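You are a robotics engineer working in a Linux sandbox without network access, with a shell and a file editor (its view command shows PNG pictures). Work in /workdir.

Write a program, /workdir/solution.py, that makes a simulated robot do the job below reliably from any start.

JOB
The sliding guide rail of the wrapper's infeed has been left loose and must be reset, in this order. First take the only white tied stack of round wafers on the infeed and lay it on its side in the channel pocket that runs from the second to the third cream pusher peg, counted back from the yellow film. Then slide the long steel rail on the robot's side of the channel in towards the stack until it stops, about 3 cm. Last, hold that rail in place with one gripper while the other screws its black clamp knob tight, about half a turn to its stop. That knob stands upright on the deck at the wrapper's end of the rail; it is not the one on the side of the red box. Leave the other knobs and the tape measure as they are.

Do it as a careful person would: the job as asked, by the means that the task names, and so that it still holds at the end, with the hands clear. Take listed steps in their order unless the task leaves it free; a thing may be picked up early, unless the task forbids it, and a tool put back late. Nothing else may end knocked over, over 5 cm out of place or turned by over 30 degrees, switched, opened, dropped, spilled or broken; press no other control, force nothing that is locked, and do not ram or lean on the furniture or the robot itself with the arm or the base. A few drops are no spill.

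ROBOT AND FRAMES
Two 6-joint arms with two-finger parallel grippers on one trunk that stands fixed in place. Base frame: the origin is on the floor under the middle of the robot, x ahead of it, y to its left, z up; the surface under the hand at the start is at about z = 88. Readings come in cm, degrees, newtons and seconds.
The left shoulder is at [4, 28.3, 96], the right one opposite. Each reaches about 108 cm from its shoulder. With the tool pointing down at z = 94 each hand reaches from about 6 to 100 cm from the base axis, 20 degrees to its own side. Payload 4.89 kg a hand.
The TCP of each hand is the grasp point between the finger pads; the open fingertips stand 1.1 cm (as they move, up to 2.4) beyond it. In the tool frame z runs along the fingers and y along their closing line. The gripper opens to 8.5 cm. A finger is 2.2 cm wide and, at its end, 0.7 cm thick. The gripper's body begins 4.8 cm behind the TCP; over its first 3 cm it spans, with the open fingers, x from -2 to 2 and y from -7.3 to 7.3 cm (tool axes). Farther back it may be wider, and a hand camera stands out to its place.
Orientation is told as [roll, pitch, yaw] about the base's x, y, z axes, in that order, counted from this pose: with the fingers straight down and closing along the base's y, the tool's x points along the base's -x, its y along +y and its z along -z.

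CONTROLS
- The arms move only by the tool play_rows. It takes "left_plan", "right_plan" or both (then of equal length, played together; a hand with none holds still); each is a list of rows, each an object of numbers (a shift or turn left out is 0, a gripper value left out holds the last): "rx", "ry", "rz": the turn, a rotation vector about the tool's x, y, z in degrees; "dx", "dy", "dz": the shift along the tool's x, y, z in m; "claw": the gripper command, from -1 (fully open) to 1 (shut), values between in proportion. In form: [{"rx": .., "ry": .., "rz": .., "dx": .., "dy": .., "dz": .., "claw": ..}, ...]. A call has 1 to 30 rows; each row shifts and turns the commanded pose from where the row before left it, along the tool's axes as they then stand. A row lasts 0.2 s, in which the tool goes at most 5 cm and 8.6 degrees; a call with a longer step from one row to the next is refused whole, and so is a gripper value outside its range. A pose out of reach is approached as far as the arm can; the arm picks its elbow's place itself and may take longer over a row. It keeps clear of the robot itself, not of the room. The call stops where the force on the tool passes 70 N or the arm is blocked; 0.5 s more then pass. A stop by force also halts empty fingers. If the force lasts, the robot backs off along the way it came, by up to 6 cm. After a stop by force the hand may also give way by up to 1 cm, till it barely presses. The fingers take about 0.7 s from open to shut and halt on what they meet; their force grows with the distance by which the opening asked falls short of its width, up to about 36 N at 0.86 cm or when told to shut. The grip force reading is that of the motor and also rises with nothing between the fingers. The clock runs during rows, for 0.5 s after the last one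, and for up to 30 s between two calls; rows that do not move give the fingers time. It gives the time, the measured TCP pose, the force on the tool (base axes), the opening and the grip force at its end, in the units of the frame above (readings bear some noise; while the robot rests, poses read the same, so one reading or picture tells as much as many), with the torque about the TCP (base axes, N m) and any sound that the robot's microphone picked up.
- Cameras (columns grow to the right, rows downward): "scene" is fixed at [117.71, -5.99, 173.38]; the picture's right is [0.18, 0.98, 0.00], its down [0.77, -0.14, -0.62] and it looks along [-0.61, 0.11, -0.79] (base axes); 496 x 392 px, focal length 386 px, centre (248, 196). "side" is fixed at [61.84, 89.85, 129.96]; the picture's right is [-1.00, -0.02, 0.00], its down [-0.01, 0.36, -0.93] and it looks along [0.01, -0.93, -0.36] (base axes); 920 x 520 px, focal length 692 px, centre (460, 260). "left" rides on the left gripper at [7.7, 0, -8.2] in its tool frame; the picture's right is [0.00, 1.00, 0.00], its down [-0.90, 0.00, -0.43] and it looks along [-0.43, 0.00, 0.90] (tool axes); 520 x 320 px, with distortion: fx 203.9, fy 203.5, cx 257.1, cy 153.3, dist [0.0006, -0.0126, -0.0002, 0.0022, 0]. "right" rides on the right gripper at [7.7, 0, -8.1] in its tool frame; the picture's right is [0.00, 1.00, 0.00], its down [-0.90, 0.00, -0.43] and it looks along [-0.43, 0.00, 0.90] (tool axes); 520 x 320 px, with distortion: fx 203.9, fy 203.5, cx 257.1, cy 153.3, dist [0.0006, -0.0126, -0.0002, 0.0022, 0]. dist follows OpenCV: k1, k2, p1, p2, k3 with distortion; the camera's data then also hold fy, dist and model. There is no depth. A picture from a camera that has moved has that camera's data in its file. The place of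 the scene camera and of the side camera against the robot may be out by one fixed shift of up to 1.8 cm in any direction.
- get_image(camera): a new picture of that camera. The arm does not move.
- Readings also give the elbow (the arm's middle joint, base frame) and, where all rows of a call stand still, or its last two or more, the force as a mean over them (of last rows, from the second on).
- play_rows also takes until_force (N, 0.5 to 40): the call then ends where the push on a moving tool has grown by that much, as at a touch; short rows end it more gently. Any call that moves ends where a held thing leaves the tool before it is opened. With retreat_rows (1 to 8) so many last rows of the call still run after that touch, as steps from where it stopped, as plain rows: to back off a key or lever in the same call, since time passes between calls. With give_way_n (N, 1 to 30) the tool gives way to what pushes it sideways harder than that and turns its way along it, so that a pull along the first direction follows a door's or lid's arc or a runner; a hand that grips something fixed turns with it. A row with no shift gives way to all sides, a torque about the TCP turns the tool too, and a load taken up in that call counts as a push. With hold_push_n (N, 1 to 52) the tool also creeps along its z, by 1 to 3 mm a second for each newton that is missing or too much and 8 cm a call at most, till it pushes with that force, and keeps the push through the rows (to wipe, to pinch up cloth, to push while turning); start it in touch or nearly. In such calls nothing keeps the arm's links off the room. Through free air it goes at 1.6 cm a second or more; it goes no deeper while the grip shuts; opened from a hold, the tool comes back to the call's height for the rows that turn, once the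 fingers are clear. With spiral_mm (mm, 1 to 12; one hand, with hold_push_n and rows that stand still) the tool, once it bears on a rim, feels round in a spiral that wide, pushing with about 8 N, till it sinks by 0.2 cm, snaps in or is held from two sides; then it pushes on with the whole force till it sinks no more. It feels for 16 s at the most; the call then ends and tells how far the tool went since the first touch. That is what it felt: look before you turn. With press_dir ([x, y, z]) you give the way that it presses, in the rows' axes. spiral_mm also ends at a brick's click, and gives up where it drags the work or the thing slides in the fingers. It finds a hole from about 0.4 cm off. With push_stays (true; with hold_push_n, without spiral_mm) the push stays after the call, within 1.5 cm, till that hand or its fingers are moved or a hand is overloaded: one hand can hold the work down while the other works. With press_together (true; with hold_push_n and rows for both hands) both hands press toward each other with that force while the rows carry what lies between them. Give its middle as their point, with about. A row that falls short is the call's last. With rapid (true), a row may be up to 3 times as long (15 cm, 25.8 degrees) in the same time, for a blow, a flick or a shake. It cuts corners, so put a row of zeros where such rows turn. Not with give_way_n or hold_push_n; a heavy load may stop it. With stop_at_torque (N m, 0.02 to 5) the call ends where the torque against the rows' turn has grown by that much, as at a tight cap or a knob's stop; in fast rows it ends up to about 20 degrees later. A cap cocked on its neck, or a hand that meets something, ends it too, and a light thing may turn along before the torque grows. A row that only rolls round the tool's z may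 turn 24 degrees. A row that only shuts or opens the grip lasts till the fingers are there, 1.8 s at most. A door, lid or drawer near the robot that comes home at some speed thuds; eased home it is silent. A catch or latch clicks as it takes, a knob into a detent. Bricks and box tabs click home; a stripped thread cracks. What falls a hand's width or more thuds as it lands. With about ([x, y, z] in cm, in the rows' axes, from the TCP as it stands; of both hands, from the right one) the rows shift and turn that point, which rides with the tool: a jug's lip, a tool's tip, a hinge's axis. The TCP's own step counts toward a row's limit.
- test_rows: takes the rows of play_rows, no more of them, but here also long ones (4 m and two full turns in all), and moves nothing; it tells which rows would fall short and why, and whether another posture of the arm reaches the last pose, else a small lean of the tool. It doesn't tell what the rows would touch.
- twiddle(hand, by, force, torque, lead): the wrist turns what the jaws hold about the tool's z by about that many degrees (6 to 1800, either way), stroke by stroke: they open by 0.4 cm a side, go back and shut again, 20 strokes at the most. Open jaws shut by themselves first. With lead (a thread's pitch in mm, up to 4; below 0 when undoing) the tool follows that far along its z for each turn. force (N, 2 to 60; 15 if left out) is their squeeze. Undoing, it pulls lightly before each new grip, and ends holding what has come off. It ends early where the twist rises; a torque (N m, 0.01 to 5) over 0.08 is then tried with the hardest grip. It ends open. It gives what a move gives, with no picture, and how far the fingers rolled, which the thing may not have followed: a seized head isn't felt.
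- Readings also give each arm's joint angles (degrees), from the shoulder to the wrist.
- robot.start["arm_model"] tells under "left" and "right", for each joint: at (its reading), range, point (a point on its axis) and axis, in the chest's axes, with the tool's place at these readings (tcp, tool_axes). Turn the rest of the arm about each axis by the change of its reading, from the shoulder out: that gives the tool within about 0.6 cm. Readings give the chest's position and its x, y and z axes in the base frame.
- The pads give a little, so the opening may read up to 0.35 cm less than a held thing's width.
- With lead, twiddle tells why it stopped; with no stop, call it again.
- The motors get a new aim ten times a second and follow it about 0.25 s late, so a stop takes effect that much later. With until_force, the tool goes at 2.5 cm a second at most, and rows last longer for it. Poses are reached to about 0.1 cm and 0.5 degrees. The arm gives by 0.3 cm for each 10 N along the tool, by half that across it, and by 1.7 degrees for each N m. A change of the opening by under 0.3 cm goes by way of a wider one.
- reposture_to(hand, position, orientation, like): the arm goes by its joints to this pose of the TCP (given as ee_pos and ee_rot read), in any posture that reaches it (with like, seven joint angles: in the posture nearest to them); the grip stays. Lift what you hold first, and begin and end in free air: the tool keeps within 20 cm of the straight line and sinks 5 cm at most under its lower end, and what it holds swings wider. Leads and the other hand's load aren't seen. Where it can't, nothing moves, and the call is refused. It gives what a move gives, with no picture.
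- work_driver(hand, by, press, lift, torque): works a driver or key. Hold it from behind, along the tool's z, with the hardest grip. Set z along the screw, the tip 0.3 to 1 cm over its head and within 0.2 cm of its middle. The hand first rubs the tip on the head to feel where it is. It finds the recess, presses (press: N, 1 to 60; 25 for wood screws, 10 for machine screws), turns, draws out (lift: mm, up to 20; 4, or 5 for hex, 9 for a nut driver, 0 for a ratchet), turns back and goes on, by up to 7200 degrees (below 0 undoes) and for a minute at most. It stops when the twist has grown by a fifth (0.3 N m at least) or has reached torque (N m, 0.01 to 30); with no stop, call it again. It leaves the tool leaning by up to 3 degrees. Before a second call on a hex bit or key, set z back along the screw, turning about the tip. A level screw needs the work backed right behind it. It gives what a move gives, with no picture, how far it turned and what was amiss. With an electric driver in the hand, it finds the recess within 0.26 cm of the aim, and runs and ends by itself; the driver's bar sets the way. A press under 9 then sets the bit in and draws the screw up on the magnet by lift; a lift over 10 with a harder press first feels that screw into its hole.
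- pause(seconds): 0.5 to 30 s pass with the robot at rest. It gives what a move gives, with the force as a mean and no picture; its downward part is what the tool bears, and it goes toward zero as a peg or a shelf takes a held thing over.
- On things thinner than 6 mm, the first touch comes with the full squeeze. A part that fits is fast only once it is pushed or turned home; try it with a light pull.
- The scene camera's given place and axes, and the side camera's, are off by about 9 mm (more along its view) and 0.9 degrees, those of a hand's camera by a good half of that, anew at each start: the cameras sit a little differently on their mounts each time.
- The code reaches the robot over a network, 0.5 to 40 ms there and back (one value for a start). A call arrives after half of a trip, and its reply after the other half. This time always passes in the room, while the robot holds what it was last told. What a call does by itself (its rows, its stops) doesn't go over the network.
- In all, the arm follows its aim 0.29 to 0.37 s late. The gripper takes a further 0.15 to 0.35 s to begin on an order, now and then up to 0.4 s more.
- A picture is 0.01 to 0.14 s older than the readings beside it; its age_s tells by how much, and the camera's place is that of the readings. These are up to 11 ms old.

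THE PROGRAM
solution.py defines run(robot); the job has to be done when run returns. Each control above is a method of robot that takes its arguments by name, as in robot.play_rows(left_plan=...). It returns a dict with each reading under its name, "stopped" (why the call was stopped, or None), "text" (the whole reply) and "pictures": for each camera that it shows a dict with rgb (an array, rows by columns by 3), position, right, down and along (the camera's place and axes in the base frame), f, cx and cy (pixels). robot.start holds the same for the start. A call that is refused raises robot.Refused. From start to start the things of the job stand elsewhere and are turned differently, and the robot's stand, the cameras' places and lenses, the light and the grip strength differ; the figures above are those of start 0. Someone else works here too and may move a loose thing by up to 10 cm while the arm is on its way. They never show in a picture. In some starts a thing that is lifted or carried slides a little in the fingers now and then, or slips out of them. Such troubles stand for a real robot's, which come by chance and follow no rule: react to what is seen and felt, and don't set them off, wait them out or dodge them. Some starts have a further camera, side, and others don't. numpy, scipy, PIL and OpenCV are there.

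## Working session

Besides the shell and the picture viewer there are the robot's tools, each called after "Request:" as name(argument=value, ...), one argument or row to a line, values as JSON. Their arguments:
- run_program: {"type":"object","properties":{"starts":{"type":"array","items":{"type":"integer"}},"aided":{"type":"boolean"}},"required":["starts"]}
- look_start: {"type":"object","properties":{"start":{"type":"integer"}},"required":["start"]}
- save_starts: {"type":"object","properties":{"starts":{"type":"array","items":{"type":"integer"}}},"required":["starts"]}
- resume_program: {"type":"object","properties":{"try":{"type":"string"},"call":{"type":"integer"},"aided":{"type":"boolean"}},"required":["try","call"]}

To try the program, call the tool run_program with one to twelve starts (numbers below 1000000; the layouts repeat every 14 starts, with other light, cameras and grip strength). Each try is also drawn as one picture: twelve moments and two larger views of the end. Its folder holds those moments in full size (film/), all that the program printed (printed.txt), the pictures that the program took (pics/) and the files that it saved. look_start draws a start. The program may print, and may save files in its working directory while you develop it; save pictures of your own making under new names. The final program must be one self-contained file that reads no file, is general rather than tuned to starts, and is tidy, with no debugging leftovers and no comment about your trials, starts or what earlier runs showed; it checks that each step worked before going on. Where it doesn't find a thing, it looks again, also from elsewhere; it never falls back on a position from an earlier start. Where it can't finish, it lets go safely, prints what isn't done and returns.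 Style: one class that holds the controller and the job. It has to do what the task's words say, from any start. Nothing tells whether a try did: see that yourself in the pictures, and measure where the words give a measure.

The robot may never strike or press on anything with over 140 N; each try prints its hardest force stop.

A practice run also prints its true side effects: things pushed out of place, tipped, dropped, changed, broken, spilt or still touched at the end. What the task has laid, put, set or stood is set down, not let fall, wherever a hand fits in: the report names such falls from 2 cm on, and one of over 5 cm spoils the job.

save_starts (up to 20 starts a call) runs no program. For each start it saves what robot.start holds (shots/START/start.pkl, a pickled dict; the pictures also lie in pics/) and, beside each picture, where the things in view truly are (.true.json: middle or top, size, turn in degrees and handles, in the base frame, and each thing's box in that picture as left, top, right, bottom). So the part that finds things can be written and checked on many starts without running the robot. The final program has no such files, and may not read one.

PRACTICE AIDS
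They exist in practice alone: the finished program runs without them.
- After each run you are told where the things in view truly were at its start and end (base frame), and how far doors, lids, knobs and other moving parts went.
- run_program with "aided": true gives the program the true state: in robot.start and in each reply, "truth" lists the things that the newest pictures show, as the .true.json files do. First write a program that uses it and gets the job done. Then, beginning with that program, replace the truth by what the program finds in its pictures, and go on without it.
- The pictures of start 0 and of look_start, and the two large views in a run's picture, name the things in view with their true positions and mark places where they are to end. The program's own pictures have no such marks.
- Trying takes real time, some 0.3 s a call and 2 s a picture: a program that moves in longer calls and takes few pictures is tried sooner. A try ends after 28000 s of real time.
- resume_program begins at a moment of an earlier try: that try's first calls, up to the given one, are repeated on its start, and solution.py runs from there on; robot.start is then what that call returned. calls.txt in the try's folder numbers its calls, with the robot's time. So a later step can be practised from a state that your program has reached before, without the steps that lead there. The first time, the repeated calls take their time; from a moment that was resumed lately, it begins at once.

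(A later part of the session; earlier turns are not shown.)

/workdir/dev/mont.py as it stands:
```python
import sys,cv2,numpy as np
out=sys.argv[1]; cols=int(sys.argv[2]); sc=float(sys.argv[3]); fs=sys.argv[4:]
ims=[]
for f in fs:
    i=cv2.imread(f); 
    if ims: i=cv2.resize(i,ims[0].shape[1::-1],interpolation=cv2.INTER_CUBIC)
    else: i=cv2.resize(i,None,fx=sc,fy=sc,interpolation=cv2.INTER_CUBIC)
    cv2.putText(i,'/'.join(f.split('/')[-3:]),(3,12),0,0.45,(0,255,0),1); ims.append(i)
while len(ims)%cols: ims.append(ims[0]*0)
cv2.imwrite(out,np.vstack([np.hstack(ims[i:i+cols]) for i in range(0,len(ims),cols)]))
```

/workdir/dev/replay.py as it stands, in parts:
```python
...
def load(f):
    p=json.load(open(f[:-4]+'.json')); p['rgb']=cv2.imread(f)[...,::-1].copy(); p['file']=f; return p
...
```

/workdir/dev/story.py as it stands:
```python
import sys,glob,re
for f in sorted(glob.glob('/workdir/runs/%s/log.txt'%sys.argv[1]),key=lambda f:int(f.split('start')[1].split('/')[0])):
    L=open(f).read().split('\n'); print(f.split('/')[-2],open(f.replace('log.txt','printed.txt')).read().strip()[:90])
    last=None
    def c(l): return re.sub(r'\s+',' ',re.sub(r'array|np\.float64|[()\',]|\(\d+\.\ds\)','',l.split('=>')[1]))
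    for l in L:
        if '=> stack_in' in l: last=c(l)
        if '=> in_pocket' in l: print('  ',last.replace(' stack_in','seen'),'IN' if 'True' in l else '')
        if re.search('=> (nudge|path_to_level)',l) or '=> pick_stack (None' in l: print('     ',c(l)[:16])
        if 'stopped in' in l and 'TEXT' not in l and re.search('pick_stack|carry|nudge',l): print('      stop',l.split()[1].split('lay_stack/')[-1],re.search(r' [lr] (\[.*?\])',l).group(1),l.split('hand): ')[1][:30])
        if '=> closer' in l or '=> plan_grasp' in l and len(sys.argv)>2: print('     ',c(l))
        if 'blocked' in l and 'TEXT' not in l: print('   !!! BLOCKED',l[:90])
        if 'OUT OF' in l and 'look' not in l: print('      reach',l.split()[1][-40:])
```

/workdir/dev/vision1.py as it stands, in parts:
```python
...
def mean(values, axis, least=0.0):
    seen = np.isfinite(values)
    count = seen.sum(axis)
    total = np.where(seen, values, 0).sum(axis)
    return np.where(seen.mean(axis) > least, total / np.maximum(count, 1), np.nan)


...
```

```bash
cd /workdir
python - <<'E'
import glob,cv2,numpy as np
rows=[]
for d in sorted(glob.glob('/workdir/shots/*')):
    for c in('left','right','scene','side'):
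        im=cv2.imread(d+'/pics/000_%s.png'%c,0)
        if im is not None: rows.append((c,int(d.split('/')[-1]),np.median(im),(im>245).mean()))
for c in('left','right','scene','side'):
    r=sorted([x for x in rows if x[0]==c],key=lambda x:x[2])
    print(c,len(r),'low',[(x[1],x[2]) for x in r[:4]],'high',[(x[1],x[2],round(x[3],2)) for x in r[-5:]])
E
cat > dev/seq.py <<'E'
import sys,glob,json,os
for run in sys.argv[1:]:
    L=[l.split() for l in open('/workdir/runs/%s/calls.txt'%run)]
    P=[f for f in sorted(glob.glob('/workdir/runs/%s/pics/*.json'%run)) if '/000_' not in f and 'true' not in f]
    out=[]
    for l in L:
        if l[3]=='get_image':
            f=P.pop(0); p=json.load(open(f))['position']; out.append(' [%s %s:%.0f,%.0f,%.0f] '%(l[1],os.path.basename(f)[:5],*p))
        else: out.append(dict(play_rows='m',pause='.',test_rows='?')[l[3]])
    print(run,''.join(out))
E
python dev/seq.py 025_start149 025_start154 025_start148 025_start152 025_start156
```

```text
left 122 low [(5050, np.float64(79.0)), (5061, np.float64(82.0)), (5002, np.float64(84.0)), (5080, np.float64(84.0))] high [(5029, np.float64(137.0), np.float64(0.02)), (5095, np.float64(140.0), np.float64(0.05)), (5067, np.float64(142.0), np.float64(0.03)), (5078, np.float64(144.0), np.float64(0.03)), (157, np.float64(254.0), np.float64(0.82))]
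right 122 low [(16, np.float64(69.0)), (5073, np.float64(74.0)), (5, np.float64(76.0)), (5079, np.float64(77.0))] high [(5097, np.float64(126.0), np.float64(0.03)), (5012, np.float64(128.0), np.float64(0.05)), (15, np.float64(130.0), np.float64(0.06)), (5048, np.float64(134.0), np.float64(0.04)), (5009, np.float64(162.0), np.float64(0.11))]
scene 122 low [(5016, np.float64(69.0)), (5059, np.float64(69.0)), (13, np.float64(80.0)), (11, np.float64(81.0))] high [(5039, np.float64(127.0), np.float64(0.03)), (5006, np.float64(130.0), np.float64(0.05)), (5007, np.float64(132.0), np.float64(0.07)), (5092, np.float64(132.0), np.float64(0.03)), (5029, np.float64(134.0), np.float64(0.04))]
side 122 low [(5084, np.float64(73.0)), (5028, np.float64(77.0)), (5091, np.float64(78.0)), (5096, np.float64(79.0))] high [(5029, np.float64(127.0), np.float64(0.03)), (5095, np.float64(129.0), np.float64(0.04)), (5009, np.float64(132.0), np.float64(0.03)), (5078, np.float64(133.0), np.float64(0.07)), (5048, np.float64(139.0), np.float64(0.0))]
025_start149 m. [3.7 003_l:50,32,124]  [3.7 004_r:50,-8,124] m. [7.0 008_l:65,32,124]  [7.0 009_r:64,-8,124] m. [12.0 013_r:53,-6,120] m. [14.2 016_r:62,-5,120] m. [18.5 020_l:65,33,115]  [18.5 021_r:66,-12,115] m. [21.6 024_l:65,13,115]  [21.6 025_r:66,-32,115] m. [25.1 029_r:58,-32,111] m. [27.8 032_r:58,-39,108] mm. [31.7 037_l:65,24,115] mmm. [37.6 043_l:69,20,111] m. [39.6 047_l:69,28,111] ??m. [46.0 053_l:71,28,108] ??mmm.mm?mmmmm.mmm.mmm. [84.7 083_r:65,-14,115] mmm. [91.6 089_r:69,-18,111] m. [94.5 093_r:69,-10,111] mmmm.mm.m.mmmm.mmmmmm.mm.m. [148.6 128_r:58,-40,108] mmm.mmmmmm.mm.m. [172.3 148_r:58,-40,108] mmm.m. [181.6 156_l:65,33,115]  [181.6 157_r:66,-12,115] m. [185.1 160_l:65,13,115]  [185.2 161_r:65,-32,115] mm. [191.0 166_r:65,-14,115]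 mmm. [198.9 172_r:70,-18,111] m. [200.9 175_r:69,-10,111] m
025_start154 m. [3.0 003_l:50,32,124]  [3.0 004_r:51,-8,124] m. [5.5 008_l:64,32,124]  [5.6 009_r:64,-8,124] m. [10.3 012_r:53,-7,120] m. [12.6 016_r:61,-5,120] m. [16.1 019_l:65,38,115]  [16.2 020_r:66,-6,115] m. [19.8 024_l:65,19,115]  [19.8 025_r:65,-26,115] m. [24.6 029_l:68,45,115]  [24.6 030_r:68,0,115] m. [27.6 033_l:68,25,115]  [27.6 034_r:69,-20,115] m. [33.1 038_r:59,-27,111] m. [36.1 041_r:58,-34,108] mm. [40.5 046_l:65,38,115] mmm. [47.0 052_l:69,36,111] m. [49.1 056_l:69,43,111] ??m. [58.7 062_l:73,47,108] ??mmm.mm?mmm.mmmm.mmm. [90.2 091_l:65,21,115] mmm. [96.8 097_l:69,26,111] m. [99.0 100_l:69,34,111] ??m. [108.6 106_l:74,37,108] ??mmm.mm?mmm.mmmm.mmm. [140.6 133_l:65,8,115] mmm. [147.4 139_l:69,12,111] m. [149.7 142_l:69,20,111] ??m. [159.5 148_l:74,24,108] ??mmm.mm?mmm.mmmm.mmm. [194.1 175_r:65,-8,115] mmm. [200.4 180_r:69,-10,111] m. [202.8 183_r:69,-2,111] ??m. [212.2 189_r:74,-0,108] ??mmm.mm?mmmmm.mmm.mmm. [245.2 216_r:65,-9,115] mmm. [251.4 221_r:69,-13,111] m. [253.9 224_r:69,-5,111] mmmm.mm.m.mmmm.mmmmmm.mm.m. [309.5 256_r:58,-35,108] mmm.mmmmmm.mm.m. [334.0 274_r:58,-35,108] mmm.m. [343.6 281_l:65,39,115]  [343.7 282_r:65,-6,116] m. [346.6 286_l:65,19,115]  [346.7 287_r:66,-26,115] mm. [352.6 291_r:65,-9,115] mmm. [359.8 296_r:69,-13,111] m. [362.1 299_r:69,-5,111] m
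025_start148 m. [3.7 003_l:50,32,124]  [3.8 004_r:50,-8,124] m. [7.0 008_l:64,32,124]  [7.0 009_r:64,-8,124] m. [12.1 013_r:53,-6,120] m. [14.3 016_r:62,-5,120] m. [18.5 020_l:66,38,115]  [18.6 021_r:65,-7,115] m. [21.6 024_l:65,18,115]  [21.6 025_r:65,-27,115] m. [25.1 029_r:58,-27,111] m. [28.1 032_r:58,-34,108] mm. [32.3 037_l:65,32,115] mmm. [38.4 043_l:69,30,111] m. [40.4 047_l:69,38,111] ??m. [48.8 053_l:72,40,108] ??mmm.m.m?mmm.mmmm.mmm. [81.7 083_l:65,5,115] mmm. [88.2 089_l:69,9,111] m. [90.4 092_l:69,17,111] ??m. [99.9 098_l:74,21,108] ??mmm.mm?mmmmm.mmm.mmm. [135.1 127_r:65,-9,115] mmm. [141.1 133_r:69,-13,111] m. [143.3 136_r:69,-4,111] mmmm.mm.m.mmmm.mmmmmm.mm.m. [196.7 169_r:58,-35,108] mmm.mmmmmm.mm.m. [219.4 188_r:58,-35,108] mmm.m. [228.4 196_l:65,38,115]  [228.5 197_r:65,-7,115] m. [232.2 200_l:65,18,115]  [232.2 201_r:65,-27,115] mm. [237.9 205_r:65,-9,115] mmm. [244.9 211_r:69,-13,111] m. [246.9 214_r:69,-5,111] m
025_start152 m. [3.3 003_l:50,32,124]  [3.4 004_r:50,-8,124] m. [5.9 008_l:64,32,124]  [5.9 009_r:64,-8,124] m. [10.4 012_r:48,-7,120] m. [12.7 016_r:57,-4,120] m. [16.2 019_l:60,29,115]  [16.3 020_r:60,-16,115] m. [20.1 024_l:60,9,115]  [20.1 025_r:61,-36,115] m. [23.6 028_r:53,-37,111] m. [26.6 032_r:53,-45,108] mm. [31.5 037_l:60,21,115] mmm. [37.9 043_l:64,15,111] m. [40.9 046_l:64,23,111] ??m. [50.4 052_l:74,29,109] mmm. [56.6 058_l:60,20,115] mmm. [62.3 064_l:64,15,111] m. [64.4 068_l:64,23,111] ??m. [73.7 074_l:76,29,108] ??mmm.mm?mmmmm.mmm.mmm. [112.9 105_r:60,-18,115] mmm. [119.4 111_r:65,-23,111] m. [121.7 114_r:64,-15,111] mmmm.mm.m.mmmm.mmmmmm.mm.m. [175.3 148_r:53,-45,108] mmm.mmmmmm.mm.m. [199.4 167_r:53,-45,108] mmm.m. [208.8 175_l:60,29,115]  [208.8 176_r:60,-16,115] m. [212.4 180_l:60,9,115]  [212.5 181_r:61,-36,115] mm. [218.4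 185_r:61,-19,115] mmm. [225.6 191_r:64,-23,111] m. [228.8 194_r:64,-15,111] m
025_start156 m. [3.9 003_l:50,32,124]  [3.9 004_r:50,-8,124] m. [7.3 008_l:64,32,124]  [7.3 009_r:64,-8,124] m.. [12.1 014_l:71,32,124]  [12.1 015_r:71,-8,124] m. [16.7 018_r:58,-7,120] m. [19.2 022_r:67,-5,120] m. [22.7 025_l:70,33,115]  [22.7 026_r:71,-12,115] m. [25.8 030_l:70,13,115]  [25.8 031_r:70,-32,115] m. [30.5 035_r:64,-32,111] m. [33.5 038_r:63,-39,108] mm. [39.5 043_l:70,35,115] mmm. [46.0 049_l:74,32,111] m. [48.3 053_l:74,40,111] ??m. [57.3 059_l:76,29,107] ??mmm.mm?mmmmm.mmm.m.mm. [101.0 091_r:70,-14,115] mmm. [108.1 097_r:74,-18,111] m. [110.2 101_r:74,-10,111] mmmm.mm.m.mmmm.mmmmmm.mm.m. [165.1 135_r:63,-40,108] mmm.mmmmmm.mm.m. [188.8 154_r:63,-40,108] mmm.m. [199.0 162_l:70,33,115]  [199.0 163_r:70,-12,115] m. [202.7 166_l:70,13,115]  [202.7 167_r:70,-32,115] mm. [208.6 172_r:70,-14,115] mmm. [214.7 177_r:75,-18,111] m. [217.0 181_r:74,-10,111] m
```

View /workdir/runs/025_start154/film.png

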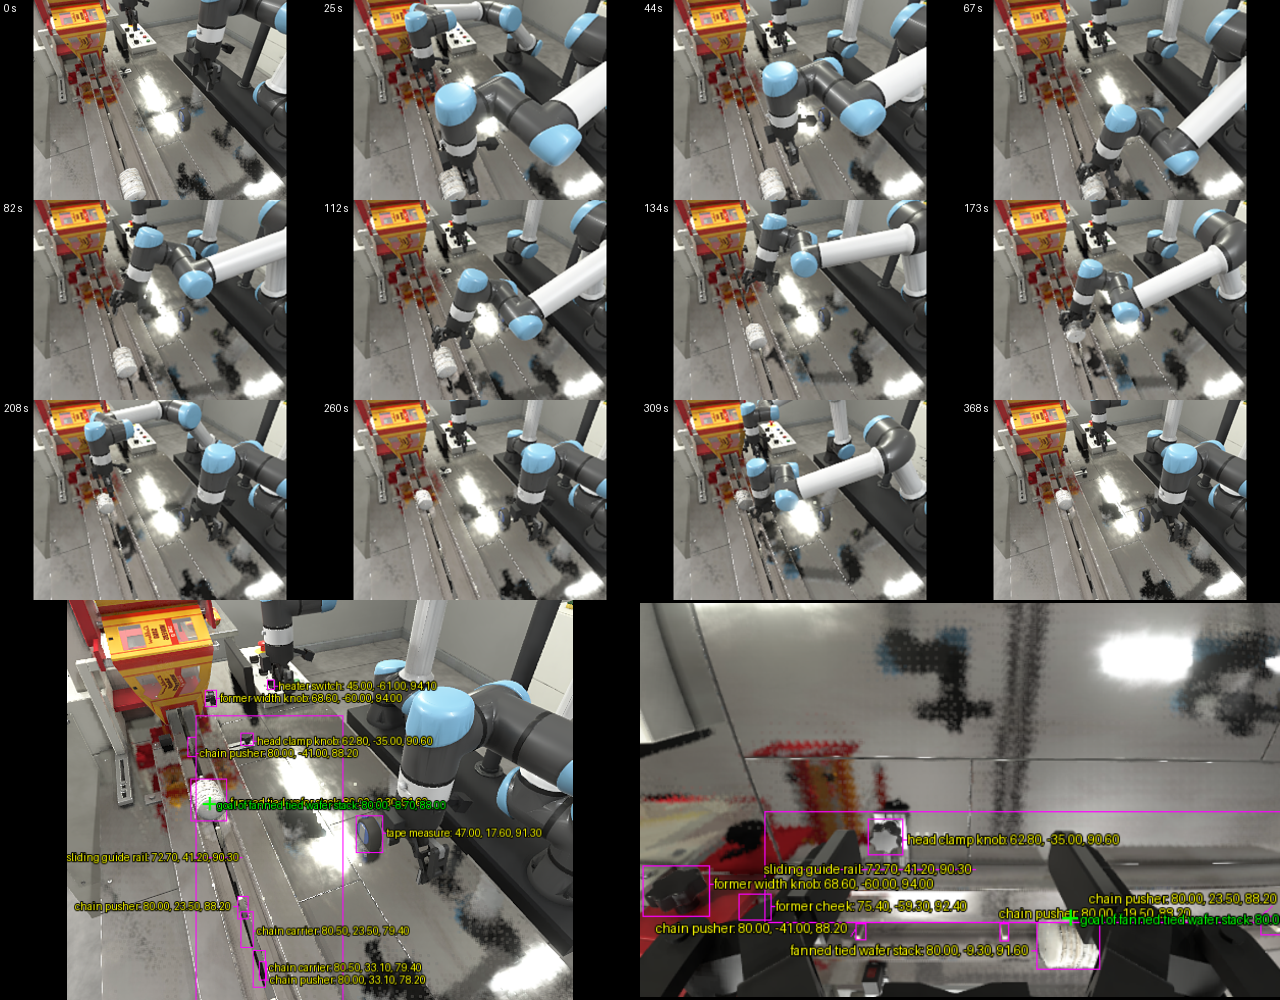

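```bash
cd /workdir && sed -n 54,76p runs/025_start154/calls.txt | tr '\n' ';'; echo; sed -n 88,108p runs/025_start154/calls.txt | tr '\n' ';'; echo; sed -n 46,70p runs/025_start149/calls.txt | tr '\n' ';'; P=runs/025_start154/pics; python dev/mont.py /tmp/m.png 3 1 $P/056_left.png $P/097_left.png $P/139_left.png $P/180_right.png $P/221_right.png runs/025_start148/pics/089_left.png
```

```text
54 61.6 s test_rows;55 61.6 s test_rows;56 62.5 s play_rows;57 63.6 s play_rows;58 65.8 s play_rows;59 66.8 s pause;60 68.7 s play_rows;61 70.6 s play_rows;62 70.6 s test_rows;63 72.3 s play_rows;64 73.5 s play_rows;65 76.3 s play_rows;66 77.3 s pause;67 78.8 s play_rows;68 80.6 s play_rows;69 82.5 s play_rows;70 83.3 s play_rows;71 84.4 s pause;72 85.2 s play_rows;73 86.1 s play_rows;74 89.2 s play_rows;75 90.2 s pause;76 90.2 s get_image;
88 108.6 s pause;89 108.6 s get_image;90 111.6 s test_rows;91 111.6 s test_rows;92 112.5 s play_rows;93 113.5 s play_rows;94 115.8 s play_rows;95 116.8 s pause;96 118.9 s play_rows;97 120.8 s play_rows;98 120.8 s test_rows;99 122.5 s play_rows;100 123.8 s play_rows;101 126.9 s play_rows;102 127.9 s pause;103 129.4 s play_rows;104 131.0 s play_rows;105 132.9 s play_rows;106 133.8 s play_rows;107 134.8 s pause;108 135.7 s play_rows;
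46 48.1 s test_rows;47 48.1 s test_rows;48 48.9 s play_rows;49 49.9 s play_rows;50 52.3 s play_rows;51 53.3 s pause;52 55.1 s play_rows;53 56.8 s play_rows;54 56.8 s test_rows;55 58.4 s play_rows;56 61.2 s play_rows;57 65.8 s play_rows;58 67.0 s play_rows;59 69.8 s play_rows;60 70.8 s pause;61 72.3 s play_rows;62 74.1 s play_rows;63 75.5 s play_rows;64 76.5 s pause;65 77.5 s play_rows;66 80.7 s play_rows;67 83.7 s play_rows;68 84.7 s pause;69 84.7 s get_image;70 87.8 s play_rows;
```

View /tmp/m.png

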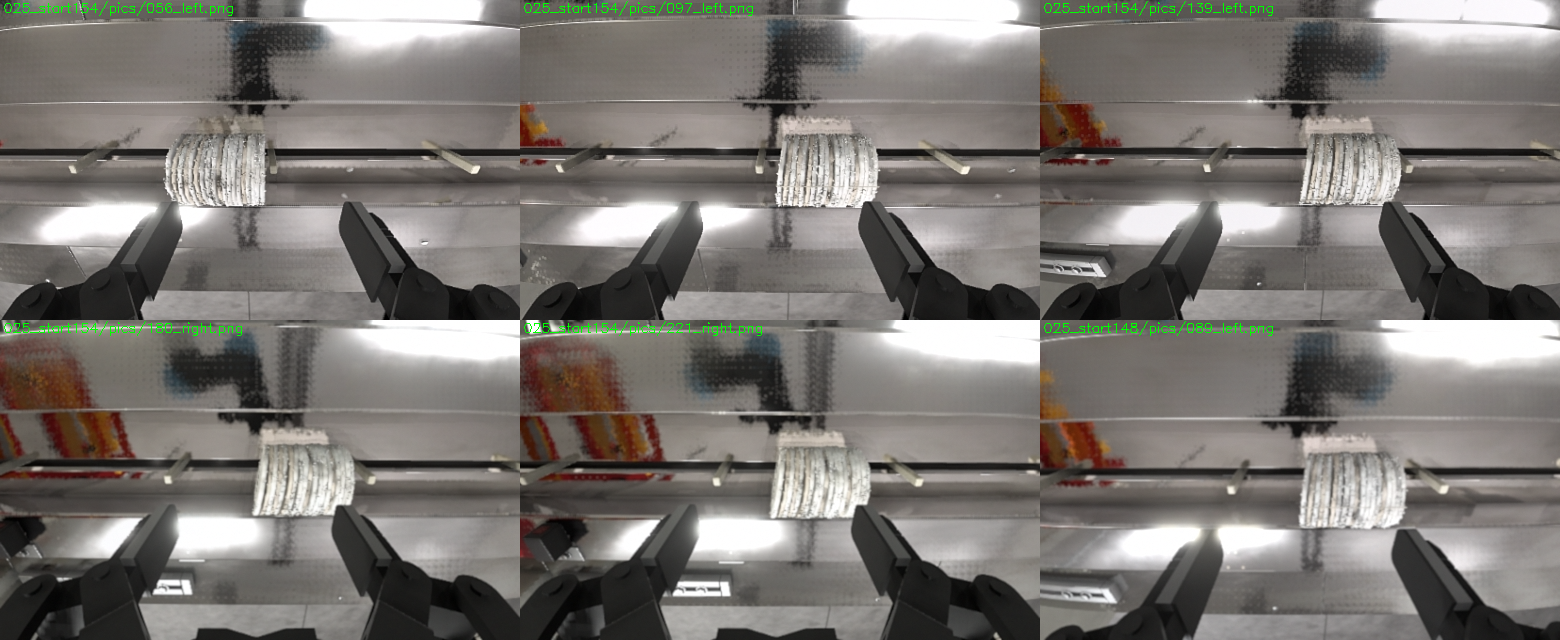

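```bash
cd /workdir
cat main.py dev/hooks.py > solution.py
```

```text
(no output)
```

Request:
run_program(
  starts=[154,5009,5078,5073],
  aided=true,
)

```text
start 154: the program ran to its end; ended at 228 s after 155 calls; force stops 0; side effects: none; picture: runs/032_start154/film.png
truly, at the start (base frame, cm): fanned tied wafer stack middle [80.0, 39.6, 91.6], turned -90.0 degrees; head feed pocket top [80.0, -8.7, 88.0], turned -90.0 degrees; sliding guide rail middle [69.7, 41.2, 90.3], slid to 3.0 (shut 0.0, open 3.0); head clamp knob middle [62.8, -35.0, 90.6], turned to 170.0 degrees (shut 0.0, open 180.0); tape measure middle [47.0, 17.6, 91.3], turned -90.0 degrees; unwind roller middle [80.0, -60.0, 122.5], turned to -0.1 degrees (shut 0.0, open 360.0); chain pusher middle [80.0, -19.5, 88.2], slid to -0.0 (shut -10.4, open 0.4); chain pusher middle [80.0, -41.0, 88.2], slid to -0.0 (shut -10.4, open 0.4); former width knob middle [68.6, -60.0, 94.0], turned to 0.0 degrees (shut 0.0, open 270.0); heater switch middle [45.0, -61.0, 94.1], turned to 60.0 degrees (shut 0.0, open 60.0); chain pusher middle [80.0, 23.5, 88.2], slid to -0.0 (shut -10.4, open 0.4)
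truly, at the end (base frame, cm): fanned tied wafer stack middle [80.0, -8.6, 91.6], turned -90.0 degrees; head feed pocket top [80.0, -8.7, 88.0], turned -90.0 degrees; sliding guide rail middle [72.7, 41.2, 90.3], slid to 0.0 (shut 0.0, open 3.0); head clamp knob middle [62.8, -35.0, 90.6], turned to 0.0 degrees (shut 0.0, open 180.0); tape measure middle [47.0, 17.6, 91.3], turned -90.0 degrees; chain pusher middle [80.0, 45.0, 88.2], slid to -0.0 (shut -10.4, open 0.4); chain pusher middle [80.0, -19.5, 88.2], slid to -0.0 (shut -10.4, open 0.4); chain pusher middle [80.0, 23.5, 88.2], slid to -0.0 (shut -10.4, open 0.4); chain pusher middle [80.0, -41.0, 88.2], slid to -0.0 (shut -10.4, open 0.4); heater switch middle [45.0, -61.0, 94.1], turned to 60.0 degrees (shut 0.0, open 60.0); start button middle [36.0, -60.0, 93.7], slid to -0.0 (shut 0.0, open 0.5); former width knob middle [68.6, -60.0, 94.0], turned to 0.0 degrees (shut 0.0, open 270.0); chain carrier middle [80.5, 33.1, 79.4], slid to 0.0 (shut -100.8, open 110.4); chain pusher middle [80.0, 33.1, 78.2], slid to -0.0 (shut -0.4, open 10.4); chain carrier middle [80.5, 23.5, 79.4], slid to 0.0 (shut -110.4, open 100.8); chain carrier middle [80.4, -9.9, 79.4], slid to 0.0 (shut -143.8, open 67.5)
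truly, parts that move: sliding guide rail slides from 0 (shut) to 30 (open) mm: 30 at the start, -0 to 30 on the way, 0 at the end; head clamp knob turns from 0 (shut) to 180 (open) degrees: 170 at the start, -0 to 170 on the way, 0 at the end; unwind roller turns from 0 (shut) to 360 (open) degrees: -0.1 at the start, -0.1 to -0.1 on the way, -0.1 at the end; chain pusher slides from -104 (shut) to 4 (open) mm: -0 at the start, -0 to -0 on the way, -0 at the end; former width knob turns from 0 (shut) to 270 (open) degrees: 0 at the start, 0 to 0 on the way, 0 at the end; heater switch turns from 0 (shut) to 60 (open) degrees: 60 at the start, 60 to 60 on the way, 60 at the end; chain carrier slides from -1438 (shut) to 675 (open) mm: 0 at the start, 0 to 0 on the way, 0 at the end; chain carrier slides from -1104 (shut) to 1008 (open) mm: 0 at the start, 0 to 0 on the way, 0 at the end
Done.

start 5009: the program ran to its end; ended at 297 s after 195 calls; force stops 0; side effects: none; picture: runs/032_start5009/film.png
truly, at the start (base frame, cm): fanned tied wafer stack middle [73.4, 33.7, 91.7], turned -99.0 degrees; head feed pocket top [75.0, -13.7, 88.0], turned -90.0 degrees; sliding guide rail middle [64.7, 36.2, 90.3], slid to 3.0 (shut 0.0, open 3.0); head clamp knob middle [57.8, -40.0, 90.6], turned to 170.0 degrees (shut 0.0, open 180.0); chain pusher middle [75.0, -24.5, 88.2], slid to -0.0 (shut -10.4, open 0.4); chain pusher middle [75.0, -3.0, 88.2], slid to -0.0 (shut -10.4, open 0.4); tape measure middle [42.0, 47.9, 91.3], turned -90.0 degrees; chain pusher middle [75.0, 18.5, 88.2], slid to -0.0 (shut -10.4, open 0.4); chain pusher middle [75.0, -46.0, 88.2], slid to -0.0 (shut -10.4, open 0.4)
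truly, at the end (base frame, cm): fanned tied wafer stack middle [74.9, -13.5, 91.6], turned -90.0 degrees; head feed pocket top [75.0, -13.7, 88.0], turned -90.0 degrees; sliding guide rail middle [67.7, 36.2, 90.3], slid to 0.0 (shut 0.0, open 3.0); head clamp knob middle [57.8, -40.0, 90.6], turned to -0.0 degrees (shut 0.0, open 180.0); tape measure middle [42.0, 47.9, 91.3], turned -90.0 degrees; chain pusher middle [75.0, -24.5, 88.2], slid to -0.0 (shut -10.4, open 0.4); chain pusher middle [75.0, 40.0, 88.2], slid to -0.0 (shut -10.4, open 0.4); heater switch middle [40.0, -66.0, 94.1], turned to 60.0 degrees (shut 0.0, open 60.0); chain pusher middle [75.0, -46.0, 88.2], slid to -0.0 (shut -10.4, open 0.4); chain pusher middle [75.0, 18.5, 88.2], slid to -0.0 (shut -10.4, open 0.4); start button middle [31.0, -65.0, 93.7], slid to -0.0 (shut 0.0, open 0.5); former width knob middle [63.6, -65.0, 94.0], turned to 0.0 degrees (shut 0.0, open 270.0); former cheek middle [70.4, -64.3, 92.4], slid to 0.0 (shut 0.0, open 1.2); stop button middle [31.0, -73.0, 93.7], slid to -0.0 (shut 0.0, open 0.5)
truly, parts that move: sliding guide rail slides from 0 (shut) to 30 (open) mm: 30 at the start, 0 to 30 on the way, 0 at the end; head clamp knob turns from 0 (shut) to 180 (open) degrees: 170 at the start, -0 to 170 on the way, -0 at the end; chain pusher slides from -104 (shut) to 4 (open) mm: -0 at the start, -0 to -0 on the way, -0 at the end; chain carrier slides from -1320 (shut) to 793 (open) mm: 0 at the start, 0 to 0 on the way, 0 at the end; chain carrier slides from -1438 (shut) to 675 (open) mm: 0 at the start, 0 to 0 on the way, 0 at the end; chain carrier slides from -1223 (shut) to 890 (open) mm: 0 at the start, 0 to 0 on the way, 0 at the end; chain carrier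 slides from -1534 (shut) to 578 (open) mm: 0 at the start, 0 to 0 on the way, 0 at the end; chain carrier slides from -793 (shut) to 1320 (open) mm: 0 at the start, 0 to 0 on the way, 0 at the end
Done.

start 5078: the program ran to its end; ended at 212 s after 147 calls; force stops 0; side effects: none; picture: runs/032_start5078/film.png
truly, at the start (base frame, cm): fanned tied wafer stack middle [78.5, 12.0, 91.7], turned 57.0 degrees; head feed pocket top [80.0, -13.7, 88.0], turned -90.0 degrees; sliding guide rail middle [69.7, 36.3, 90.3], slid to 3.0 (shut 0.0, open 3.0); head clamp knob middle [62.8, -40.0, 90.6], turned to 170.0 degrees (shut 0.0, open 180.0); tape measure middle [32.3, 29.7, 91.3], turned -90.0 degrees; chain pusher middle [80.0, -24.5, 88.2], slid to -0.0 (shut -10.4, open 0.4)
truly, at the end (base frame, cm): fanned tied wafer stack middle [80.0, -13.4, 91.6], turned 90.0 degrees; head feed pocket top [80.0, -13.7, 88.0], turned -90.0 degrees; sliding guide rail middle [72.7, 36.3, 90.3], slid to 0.0 (shut 0.0, open 3.0); head clamp knob middle [62.8, -40.0, 90.6], turned to -0.0 degrees (shut 0.0, open 180.0); tape measure middle [32.3, 29.7, 91.3], turned -90.0 degrees; chain pusher middle [80.0, 40.0, 88.2], slid to -0.0 (shut -10.4, open 0.4); chain pusher middle [80.0, -24.5, 88.2], slid to -0.0 (shut -10.4, open 0.4); chain pusher middle [80.0, -46.0, 88.2], slid to -0.0 (shut -10.4, open 0.4); chain pusher middle [80.0, 18.5, 88.2], slid to -0.0 (shut -10.4, open 0.4); heater switch middle [45.0, -66.0, 94.1], turned to 60.0 degrees (shut 0.0, open 60.0); start button middle [36.0, -65.0, 93.7], slid to -0.0 (shut 0.0, open 0.5); former width knob middle [68.7, -65.0, 94.0], turned to 0.0 degrees (shut 0.0, open 270.0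); former cheek middle [75.4, -64.3, 92.4], slid to 0.0 (shut 0.0, open 1.2); chain pusher middle [80.0, 61.5, 88.2], slid to -0.0 (shut -10.4, open 0.4); chain pusher middle [80.0, -3.0, 88.2], slid to -0.0 (shut -10.4, open 0.4)
truly, parts that move: sliding guide rail slides from 0 (shut) to 30 (open) mm: 30 at the start, -0 to 30 on the way, 0 at the end; head clamp knob turns from 0 (shut) to 180 (open) degrees: 170 at the start, -0 to 170 on the way, -0 at the end; chain pusher slides from -104 (shut) to 4 (open) mm: -0 at the start, -0 to -0 on the way, -0 at the end; former cheek slides from 0 (shut) to 12 (open) mm: 0 at the start, 0 to 0 on the way, 0 at the end; former width knob turns from 0 (shut) to 270 (open) degrees: 0 at the start, 0 to 0 on the way, 0 at the end; unwind roller turns from 0 (shut) to 360 (open) degrees: -0.1 at the start, -0.1 to -0.1 on the way, -0.1 at the end; heater switch turns from 0 (shut) to 60 (open) degrees: 60 at the start, 60 to 60 on the way, 60 at the end; start button slides from 0 (shut) to 5 (open) mm: -0 at the start, -0 to -0 on the way, -0 at the end
Done.

start 5073: the program ran to its end; ended at 215 s after 148 calls; force stops 0; side effects: none; picture: runs/032_start5073/film.png
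truly, at the start (base frame, cm): fanned tied wafer stack middle [79.5, 19.4, 91.7], turned 0.0 degrees; head feed pocket top [80.0, -18.7, 88.0], turned -90.0 degrees; sliding guide rail middle [69.7, 31.3, 90.3], slid to 3.0 (shut 0.0, open 3.0); head clamp knob middle [62.8, -45.0, 90.6], turned to 170.0 degrees (shut 0.0, open 180.0); tape measure middle [47.0, 14.3, 91.3], turned -90.0 degrees; chain pusher middle [80.0, 13.6, 88.2], slid to -0.0 (shut -10.4, open 0.4); chain pusher middle [80.0, 35.1, 88.2], slid to -0.0 (shut -10.4, open 0.4)
truly, at the end (base frame, cm): fanned tied wafer stack middle [80.0, -19.2, 91.6], turned -90.0 degrees; head feed pocket top [80.0, -18.7, 88.0], turned -90.0 degrees; sliding guide rail middle [72.7, 31.3, 90.3], slid to 0.0 (shut 0.0, open 3.0); head clamp knob middle [62.8, -45.0, 90.6], turned to 0.0 degrees (shut 0.0, open 180.0); tape measure middle [47.0, 14.3, 91.3], turned -90.0 degrees; chain pusher middle [80.0, -29.4, 88.2], slid to -0.0 (shut -10.4, open 0.4); chain pusher middle [80.0, 35.1, 88.2], slid to -0.0 (shut -10.4, open 0.4); chain pusher middle [80.0, -50.9, 88.2], slid to -0.0 (shut -10.4, open 0.4); heater switch middle [45.1, -71.0, 94.1], turned to 60.0 degrees (shut 0.0, open 60.0); chain pusher middle [80.0, 13.6, 88.2], slid to -0.0 (shut -10.4, open 0.4); former width knob middle [68.7, -70.0, 94.0], turned to 0.0 degrees (shut 0.0, open 270.0); start button middle [36.0, -70.0, 93.7], slid to -0.0 (shut 0.0, open 0.5); chain carrier middle [80.5, -41.3, 79.4], slid to 0.0 (shut -165.3, open 46.0); chain carrier middle [80.5, 23.2, 79.4], slid to 0.0 (shut -100.8, open 110.4); chain carrier middle [80.5, -50.9, 79.4], slid to 0.0 (shut -175.0, open 36.3); former cheek middle [75.5, -69.3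, 92.4], slid to 0.0 (shut 0.0, open 1.2)
truly, parts that move: sliding guide rail slides from 0 (shut) to 30 (open) mm: 30 at the start, 0 to 30 on the way, 0 at the end; head clamp knob turns from 0 (shut) to 180 (open) degrees: 170 at the start, -0 to 170 on the way, 0 at the end; chain pusher slides from -104 (shut) to 4 (open) mm: -0 at the start, -0 to -0 on the way, -0 at the end; chain carrier slides from -1320 (shut) to 793 (open) mm: 0 at the start, 0 to 0 on the way, 0 at the end; chain carrier slides from -1008 (shut) to 1104 (open) mm: 0 at the start, 0 to 0 on the way, 0 at the end; chain carrier slides from -1223 (shut) to 890 (open) mm: 0 at the start, 0 to 0 on the way, 0 at the end; chain carrier slides from -1438 (shut) to 675 (open) mm: 0 at the start, 0 to 0 on the way, 0 at the end; chain pusher slides from -4 (shut) to 104 (open) mm: -0 at the start, -0 to -0 on the way, -0 at the end
Done.
```

```bash
cd /workdir && grep -n "carry_stack\|pick_stack/grip\|plan_grasp \|set_down/feel" runs/032_start154/log.txt | cut -c1-230; echo; python dev/story.py '032_start5009' | cut -c1-220; python dev/seq.py 032_start5009
```

```text
46:   => plan_grasp (array([ 0.,  0., -1.]), array([ 21.,   0., -89.]), 8.5) (2.3s)
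52:   => plan_grasp (array([ 0.,  0., -1.]), array([ 21.,   0., -89.]), 8.5) (2.2s)
53:  65.5 lay_stack/pick_stack/grip {} l [76.64, 39.43, 100.3] [21.0, 0.0, -88.8] F[0.3, -0.2, 0.1] T[0.02, 0.0, 0.0] w8.50 g0.1  
58:  74.0 lay_stack/pick_stack/grip {} l [79.77, 39.43, 92.7] [21.0, 0.1, -88.8] F[0.2, 0.2, 0.0] T[0.02, 0.01, -0.02] w7.42 g28.6  
60:lay_stack/carry_stack/path_to_pocket/reachable every row is in reach
61:  75.7 lay_stack/carry_stack/move {} l [79.77, 39.47, 97.46] [20.9, 0.0, -88.8] F[-0.2, 0.3, -0.3] T[-0.01, 0.01, -0.02] w7.42 g28.7  
62:  77.0 lay_stack/carry_stack/move {} l [77.1, 39.42, 97.45] [21.0, 0.0, -89.9] F[0.2, 0.3, -1.2] T[-0.01, 0.0, 0.04] w7.42 g28.9  
63:  82.7 lay_stack/carry_stack/move {} l [76.91, -8.95, 97.47] [21.0, 0.0, -89.9] F[0.6, -0.5, -1.6] T[0.01, -0.01, -0.03] w7.42 g28.4  
64:  83.9 lay_stack/carry_stack/move {} l [79.19, -8.86, 97.49] [21.0, 0.0, -89.8] F[0.2, 0.0, -1.3] T[0.02, 0.04, -0.03] w7.42 g28.1  
65:  86.9 lay_stack/set_down/feel/move {'until_force': 5.0} l [79.33, -8.88, 92.69] [21.1, 0.0, -89.9] F[0.6, -0.3, 1.8] T[0.02, -0.02, -0.03] w7.42 g29.2 stopped in row 12 (left hand): the force on the tool changed by as much as 
67:  87.9 lay_stack/set_down/feel/move/settle {'seconds': 0.5} l [79.32, -8.87, 92.69] [21.1, 0.0, -89.9] F[0.5, -0.4, 0.6] T[0.05, -0.02, -0.01] w7.42 g28.1 r [51.7, -26.98, 107.01] [-0.1, 0.2, -0.1] F[0.3, -0.1, -0.1] T[-0.02, 0

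032_start5009 Done.
   seen [-1.52 33.58 3.7 79.75 0. ] 0.93 TRUE [-1.58 33.7 3.7 ] -99.0 0 4.3s 
       closer [ 0.02 -0.02 0. 3.5 0. ] 1.03
   seen [ -0.02 -13.53 3.7 -88. 0. ] 0.71 TRUE [ -0.16 -13.5 3.6 ] -90.0 19 3.1s IN
   seen [ 0.23 -13.73 3.7 -91.25 0. ] 0.67 TRUE [ -0.16 -13.5 3.6 ] -90.0 19 3.5s IN
032_start5009 m. [3.0 003_l:50,32,124]  [3.1 004_r:50,-8,124] m. [5.8 008_l:64,32,124]  [5.8 009_r:64,-8,124] m. [10.5 012_r:48,-7,120] m. [12.9 016_r:57,-5,120] m. [16.4 019_l:61,33,115]  [16.4 020_r:60,-12,115] m. [19.6 024_l:61,13,115]  [19.6 025_r:60,-32,115] m. [23.5 028_r:53,-32,111] m. [26.4 032_r:53,-39,109] mm. [31.0 037_l:60,32,115] mmm. [37.5 043_l:64,29,111] m. [39.9 046_l:64,38,111] ??m. [50.8 052_l:72,26,109] ??mmm.mm?mmmmm.mmm.mmm. [90.7 083_r:60,-14,115] mmm. [97.5 089_r:65,-17,111] m. [99.9 092_r:64,-9,111] mm. [106.7 097_r:60,-14,115] mmm. [113.4 103_r:64,-16,111] m. [115.7 106_r:64,-8,111] mm. [126.3 111_l:61,7,115] mmm. [138.1 117_r:64,-17,111] m. [140.2 121_r:64,-9,111] mmmm.mm.m.mmmm.mmmmmm.mm.m. [195.8 154_r:53,-40,108] mmm.mmmmmm.mm.m. [220.1 173_r:53,-40,108] mmm.m. [230.3 181_l:61,33,115]  [230.3 182_r:60,-12,115] m. [234.0 185_l:60,13,115]  [234.0 186_r:61,-32,115] mm. [240.1 191_r:60,-14,115] mmm. [246.7 196_r:64,-17,111] m. [249.9 200_r:64,-9,111] mm. [257.4 204_r:60,-15,115] mmm. [264.0 210_r:64,-16,111] m. [267.0 213_r:64,-9,111] mm. [277.2 217_l:61,7,115] mmm. [286.7 223_r:64,-17,111] m. [289.8 226_r:64,-9,111] m
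```

```bash
cd /workdir && grep "=> stack_in\|=> in_pocket\|=> find_rail\|knob_in\|knob_from" runs/032_start5009/log.txt | cut -c1-200; P=runs/032_start5009/pics; python dev/mont.py /tmp/m.png 3 1 $P/083_right.png $P/089_right.png $P/092_right.png $P/111_left.png $P/154_right.png $P/025_right.png
```

```text
   => find_rail_edge -7.09999999999987 (0.0s)
   => knob_in (array([ 57.53, -39.25,  88.  ]), array([15.48]), 0.37) (0.8s)
  25.4 find_knob/knob_from_above/look/move {} r [60.73, -39.16, 100.32] [0.0, 0.2, 0.1] F[0.3, 0.0, 0.2] T[0.02, 0.03, -0.04] w8.54 g0.1  
  26.4 find_knob/knob_from_above/look/settle {'seconds': 0.5} l [68.17, 13.08, 107.14] [0.0, 0.0, 0.0] F[-0.8, -1.0, -0.3] T[0.02, -0.03, -0.01] w8.50 g0.0 r [60.71, -39.09, 100.31] [-0.2, 0.3, 0.1] F
   => knob_in (array([ 57.74, -40.02,  88.  ]), array([27.96]), 0.35) (0.2s)
   => knob_from_above [-17.36 -39.99 -19.84] (0.2s)
   => stack_in (array([-1.65, 33.55,  3.7 , 79.25,  0.  ]), 0.92, 'TRUE', (array([-1.58, 33.7 ,  3.7 ]), -99.0, 0)) (2.4s)
   => stack_in (array([-1.52, 33.58,  3.7 , 79.75,  0.  ]), 0.93, 'TRUE', (array([-1.58, 33.7 ,  3.7 ]), -99.0, 0)) (4.3s)
   => in_pocket False (0.0s)
   => stack_in (array([ -1.62, -12.56,   2.64,   0.  , -90.  ]), 0.47, 'TRUE', (array([ -0.16, -13.5 ,   3.6 ]), -90.0, 19)) (2.7s)
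   => stack_in (array([ -0.1 , -13.41,   3.7 , -87.75,   0.  ]), 0.59, 'TRUE', (array([ -0.16, -13.5 ,   3.6 ]), -90.0, 19)) (3.6s)
   => stack_in (array([ -1.02, -12.33,   2.11,   0.  , -90.  ]), 0.55, 'TRUE', (array([ -0.16, -13.5 ,   3.6 ]), -90.0, 19)) (2.6s)
   => stack_in (array([ -0.02, -13.46,   3.7 , -87.75,   0.  ]), 0.58, 'TRUE', (array([ -0.16, -13.5 ,   3.6 ]), -90.0, 19)) (3.5s)
   => stack_in (array([ -0.2 , -13.43,   3.7 , -90.  ,   0.  ]), 1.0, 'TRUE', (array([ -0.16, -13.5 ,   3.6 ]), -90.0, 19)) (2.3s)
   => stack_in (array([ -0.02, -13.53,   3.7 , -88.  ,   0.  ]), 0.71, 'TRUE', (array([ -0.16, -13.5 ,   3.6 ]), -90.0, 19)) (3.1s)
   => in_pocket True (0.0s)
 194.8 tighten_knob/knob_from_above/look/move {} r [60.71, -40.04, 99.86] [0.0, 0.2, 0.3] F[0.9, -0.2, 0.1] T[0.01, -0.02, -0.03] w8.54 g0.1  
 195.8 tighten_knob/knob_from_above/look/settle {'seconds': 0.5} l [67.75, 2.91, 92.05] [0.6, 0.2, 90.0] F[-0.7, 0.0, 1.1] T[0.02, 1.02, -0.15] w6.48 g30.9 r [60.7, -40.07, 99.86] [0.0, 0.2, 0.3] F[-1
   => knob_in (array([ 57.72, -40.04,  88.  ]), array([12.48]), 0.65) (0.2s)
   => knob_from_above [-17.38 -40.01  12.16] (0.3s)
 219.1 tighten_knob/knob_from_above/look/move {} r [60.76, -40.12, 99.92] [-0.1, 0.3, -0.2] F[0.4, 0.0, -0.1] T[-0.02, 0.02, 0.01] w8.53 g0.0  
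 220.1 tighten_knob/knob_from_above/look/settle {'seconds': 0.5} l [67.76, 2.91, 92.0] [0.5, 0.2, 90.0] F[-0.8, -0.1, 0.0] T[0.0, 0.31, -0.05] w6.48 g30.8 r [60.75, -40.13, 99.94] [-0.1, 0.2, -0.2] F[
   => knob_in (array([ 57.69, -40.01,  88.  ]), array([12.86]), 0.64) (0.2s)
   => knob_from_above [-17.42 -39.98  11.86] (0.2s)
   => find_rail_edge -4.199999999999829 (0.0s)
   => stack_in (array([ -1.4 , -12.62,   2.61,   0.  , -90.  ]), 0.51, 'TRUE', (array([ -0.16, -13.5 ,   3.6 ]), -90.0, 19)) (2.4s)
   => stack_in (array([  0.35, -13.5 ,   3.7 , -90.25,   0.  ]), 0.5, 'TRUE', (array([ -0.16, -13.5 ,   3.6 ]), -90.0, 19)) (3.5s)
   => stack_in (array([ -1.08, -12.35,   2.11,   0.  , -90.  ]), 0.56, 'TRUE', (array([ -0.16, -13.5 ,   3.6 ]), -90.0, 19)) (2.5s)
   => stack_in (array([  0.4 , -13.53,   3.7 , -90.  ,   0.  ]), 0.56, 'TRUE', (array([ -0.16, -13.5 ,   3.6 ]), -90.0, 19)) (3.2s)
   => stack_in (array([ -0.05, -13.43,   3.7 , -90.25,   0.  ]), 0.99, 'TRUE', (array([ -0.16, -13.5 ,   3.6 ]), -90.0, 19)) (2.5s)
   => stack_in (array([  0.23, -13.73,   3.7 , -91.25,   0.  ]), 0.67, 'TRUE', (array([ -0.16, -13.5 ,   3.6 ]), -90.0, 19)) (3.5s)
   => in_pocket True (0.0s)
```

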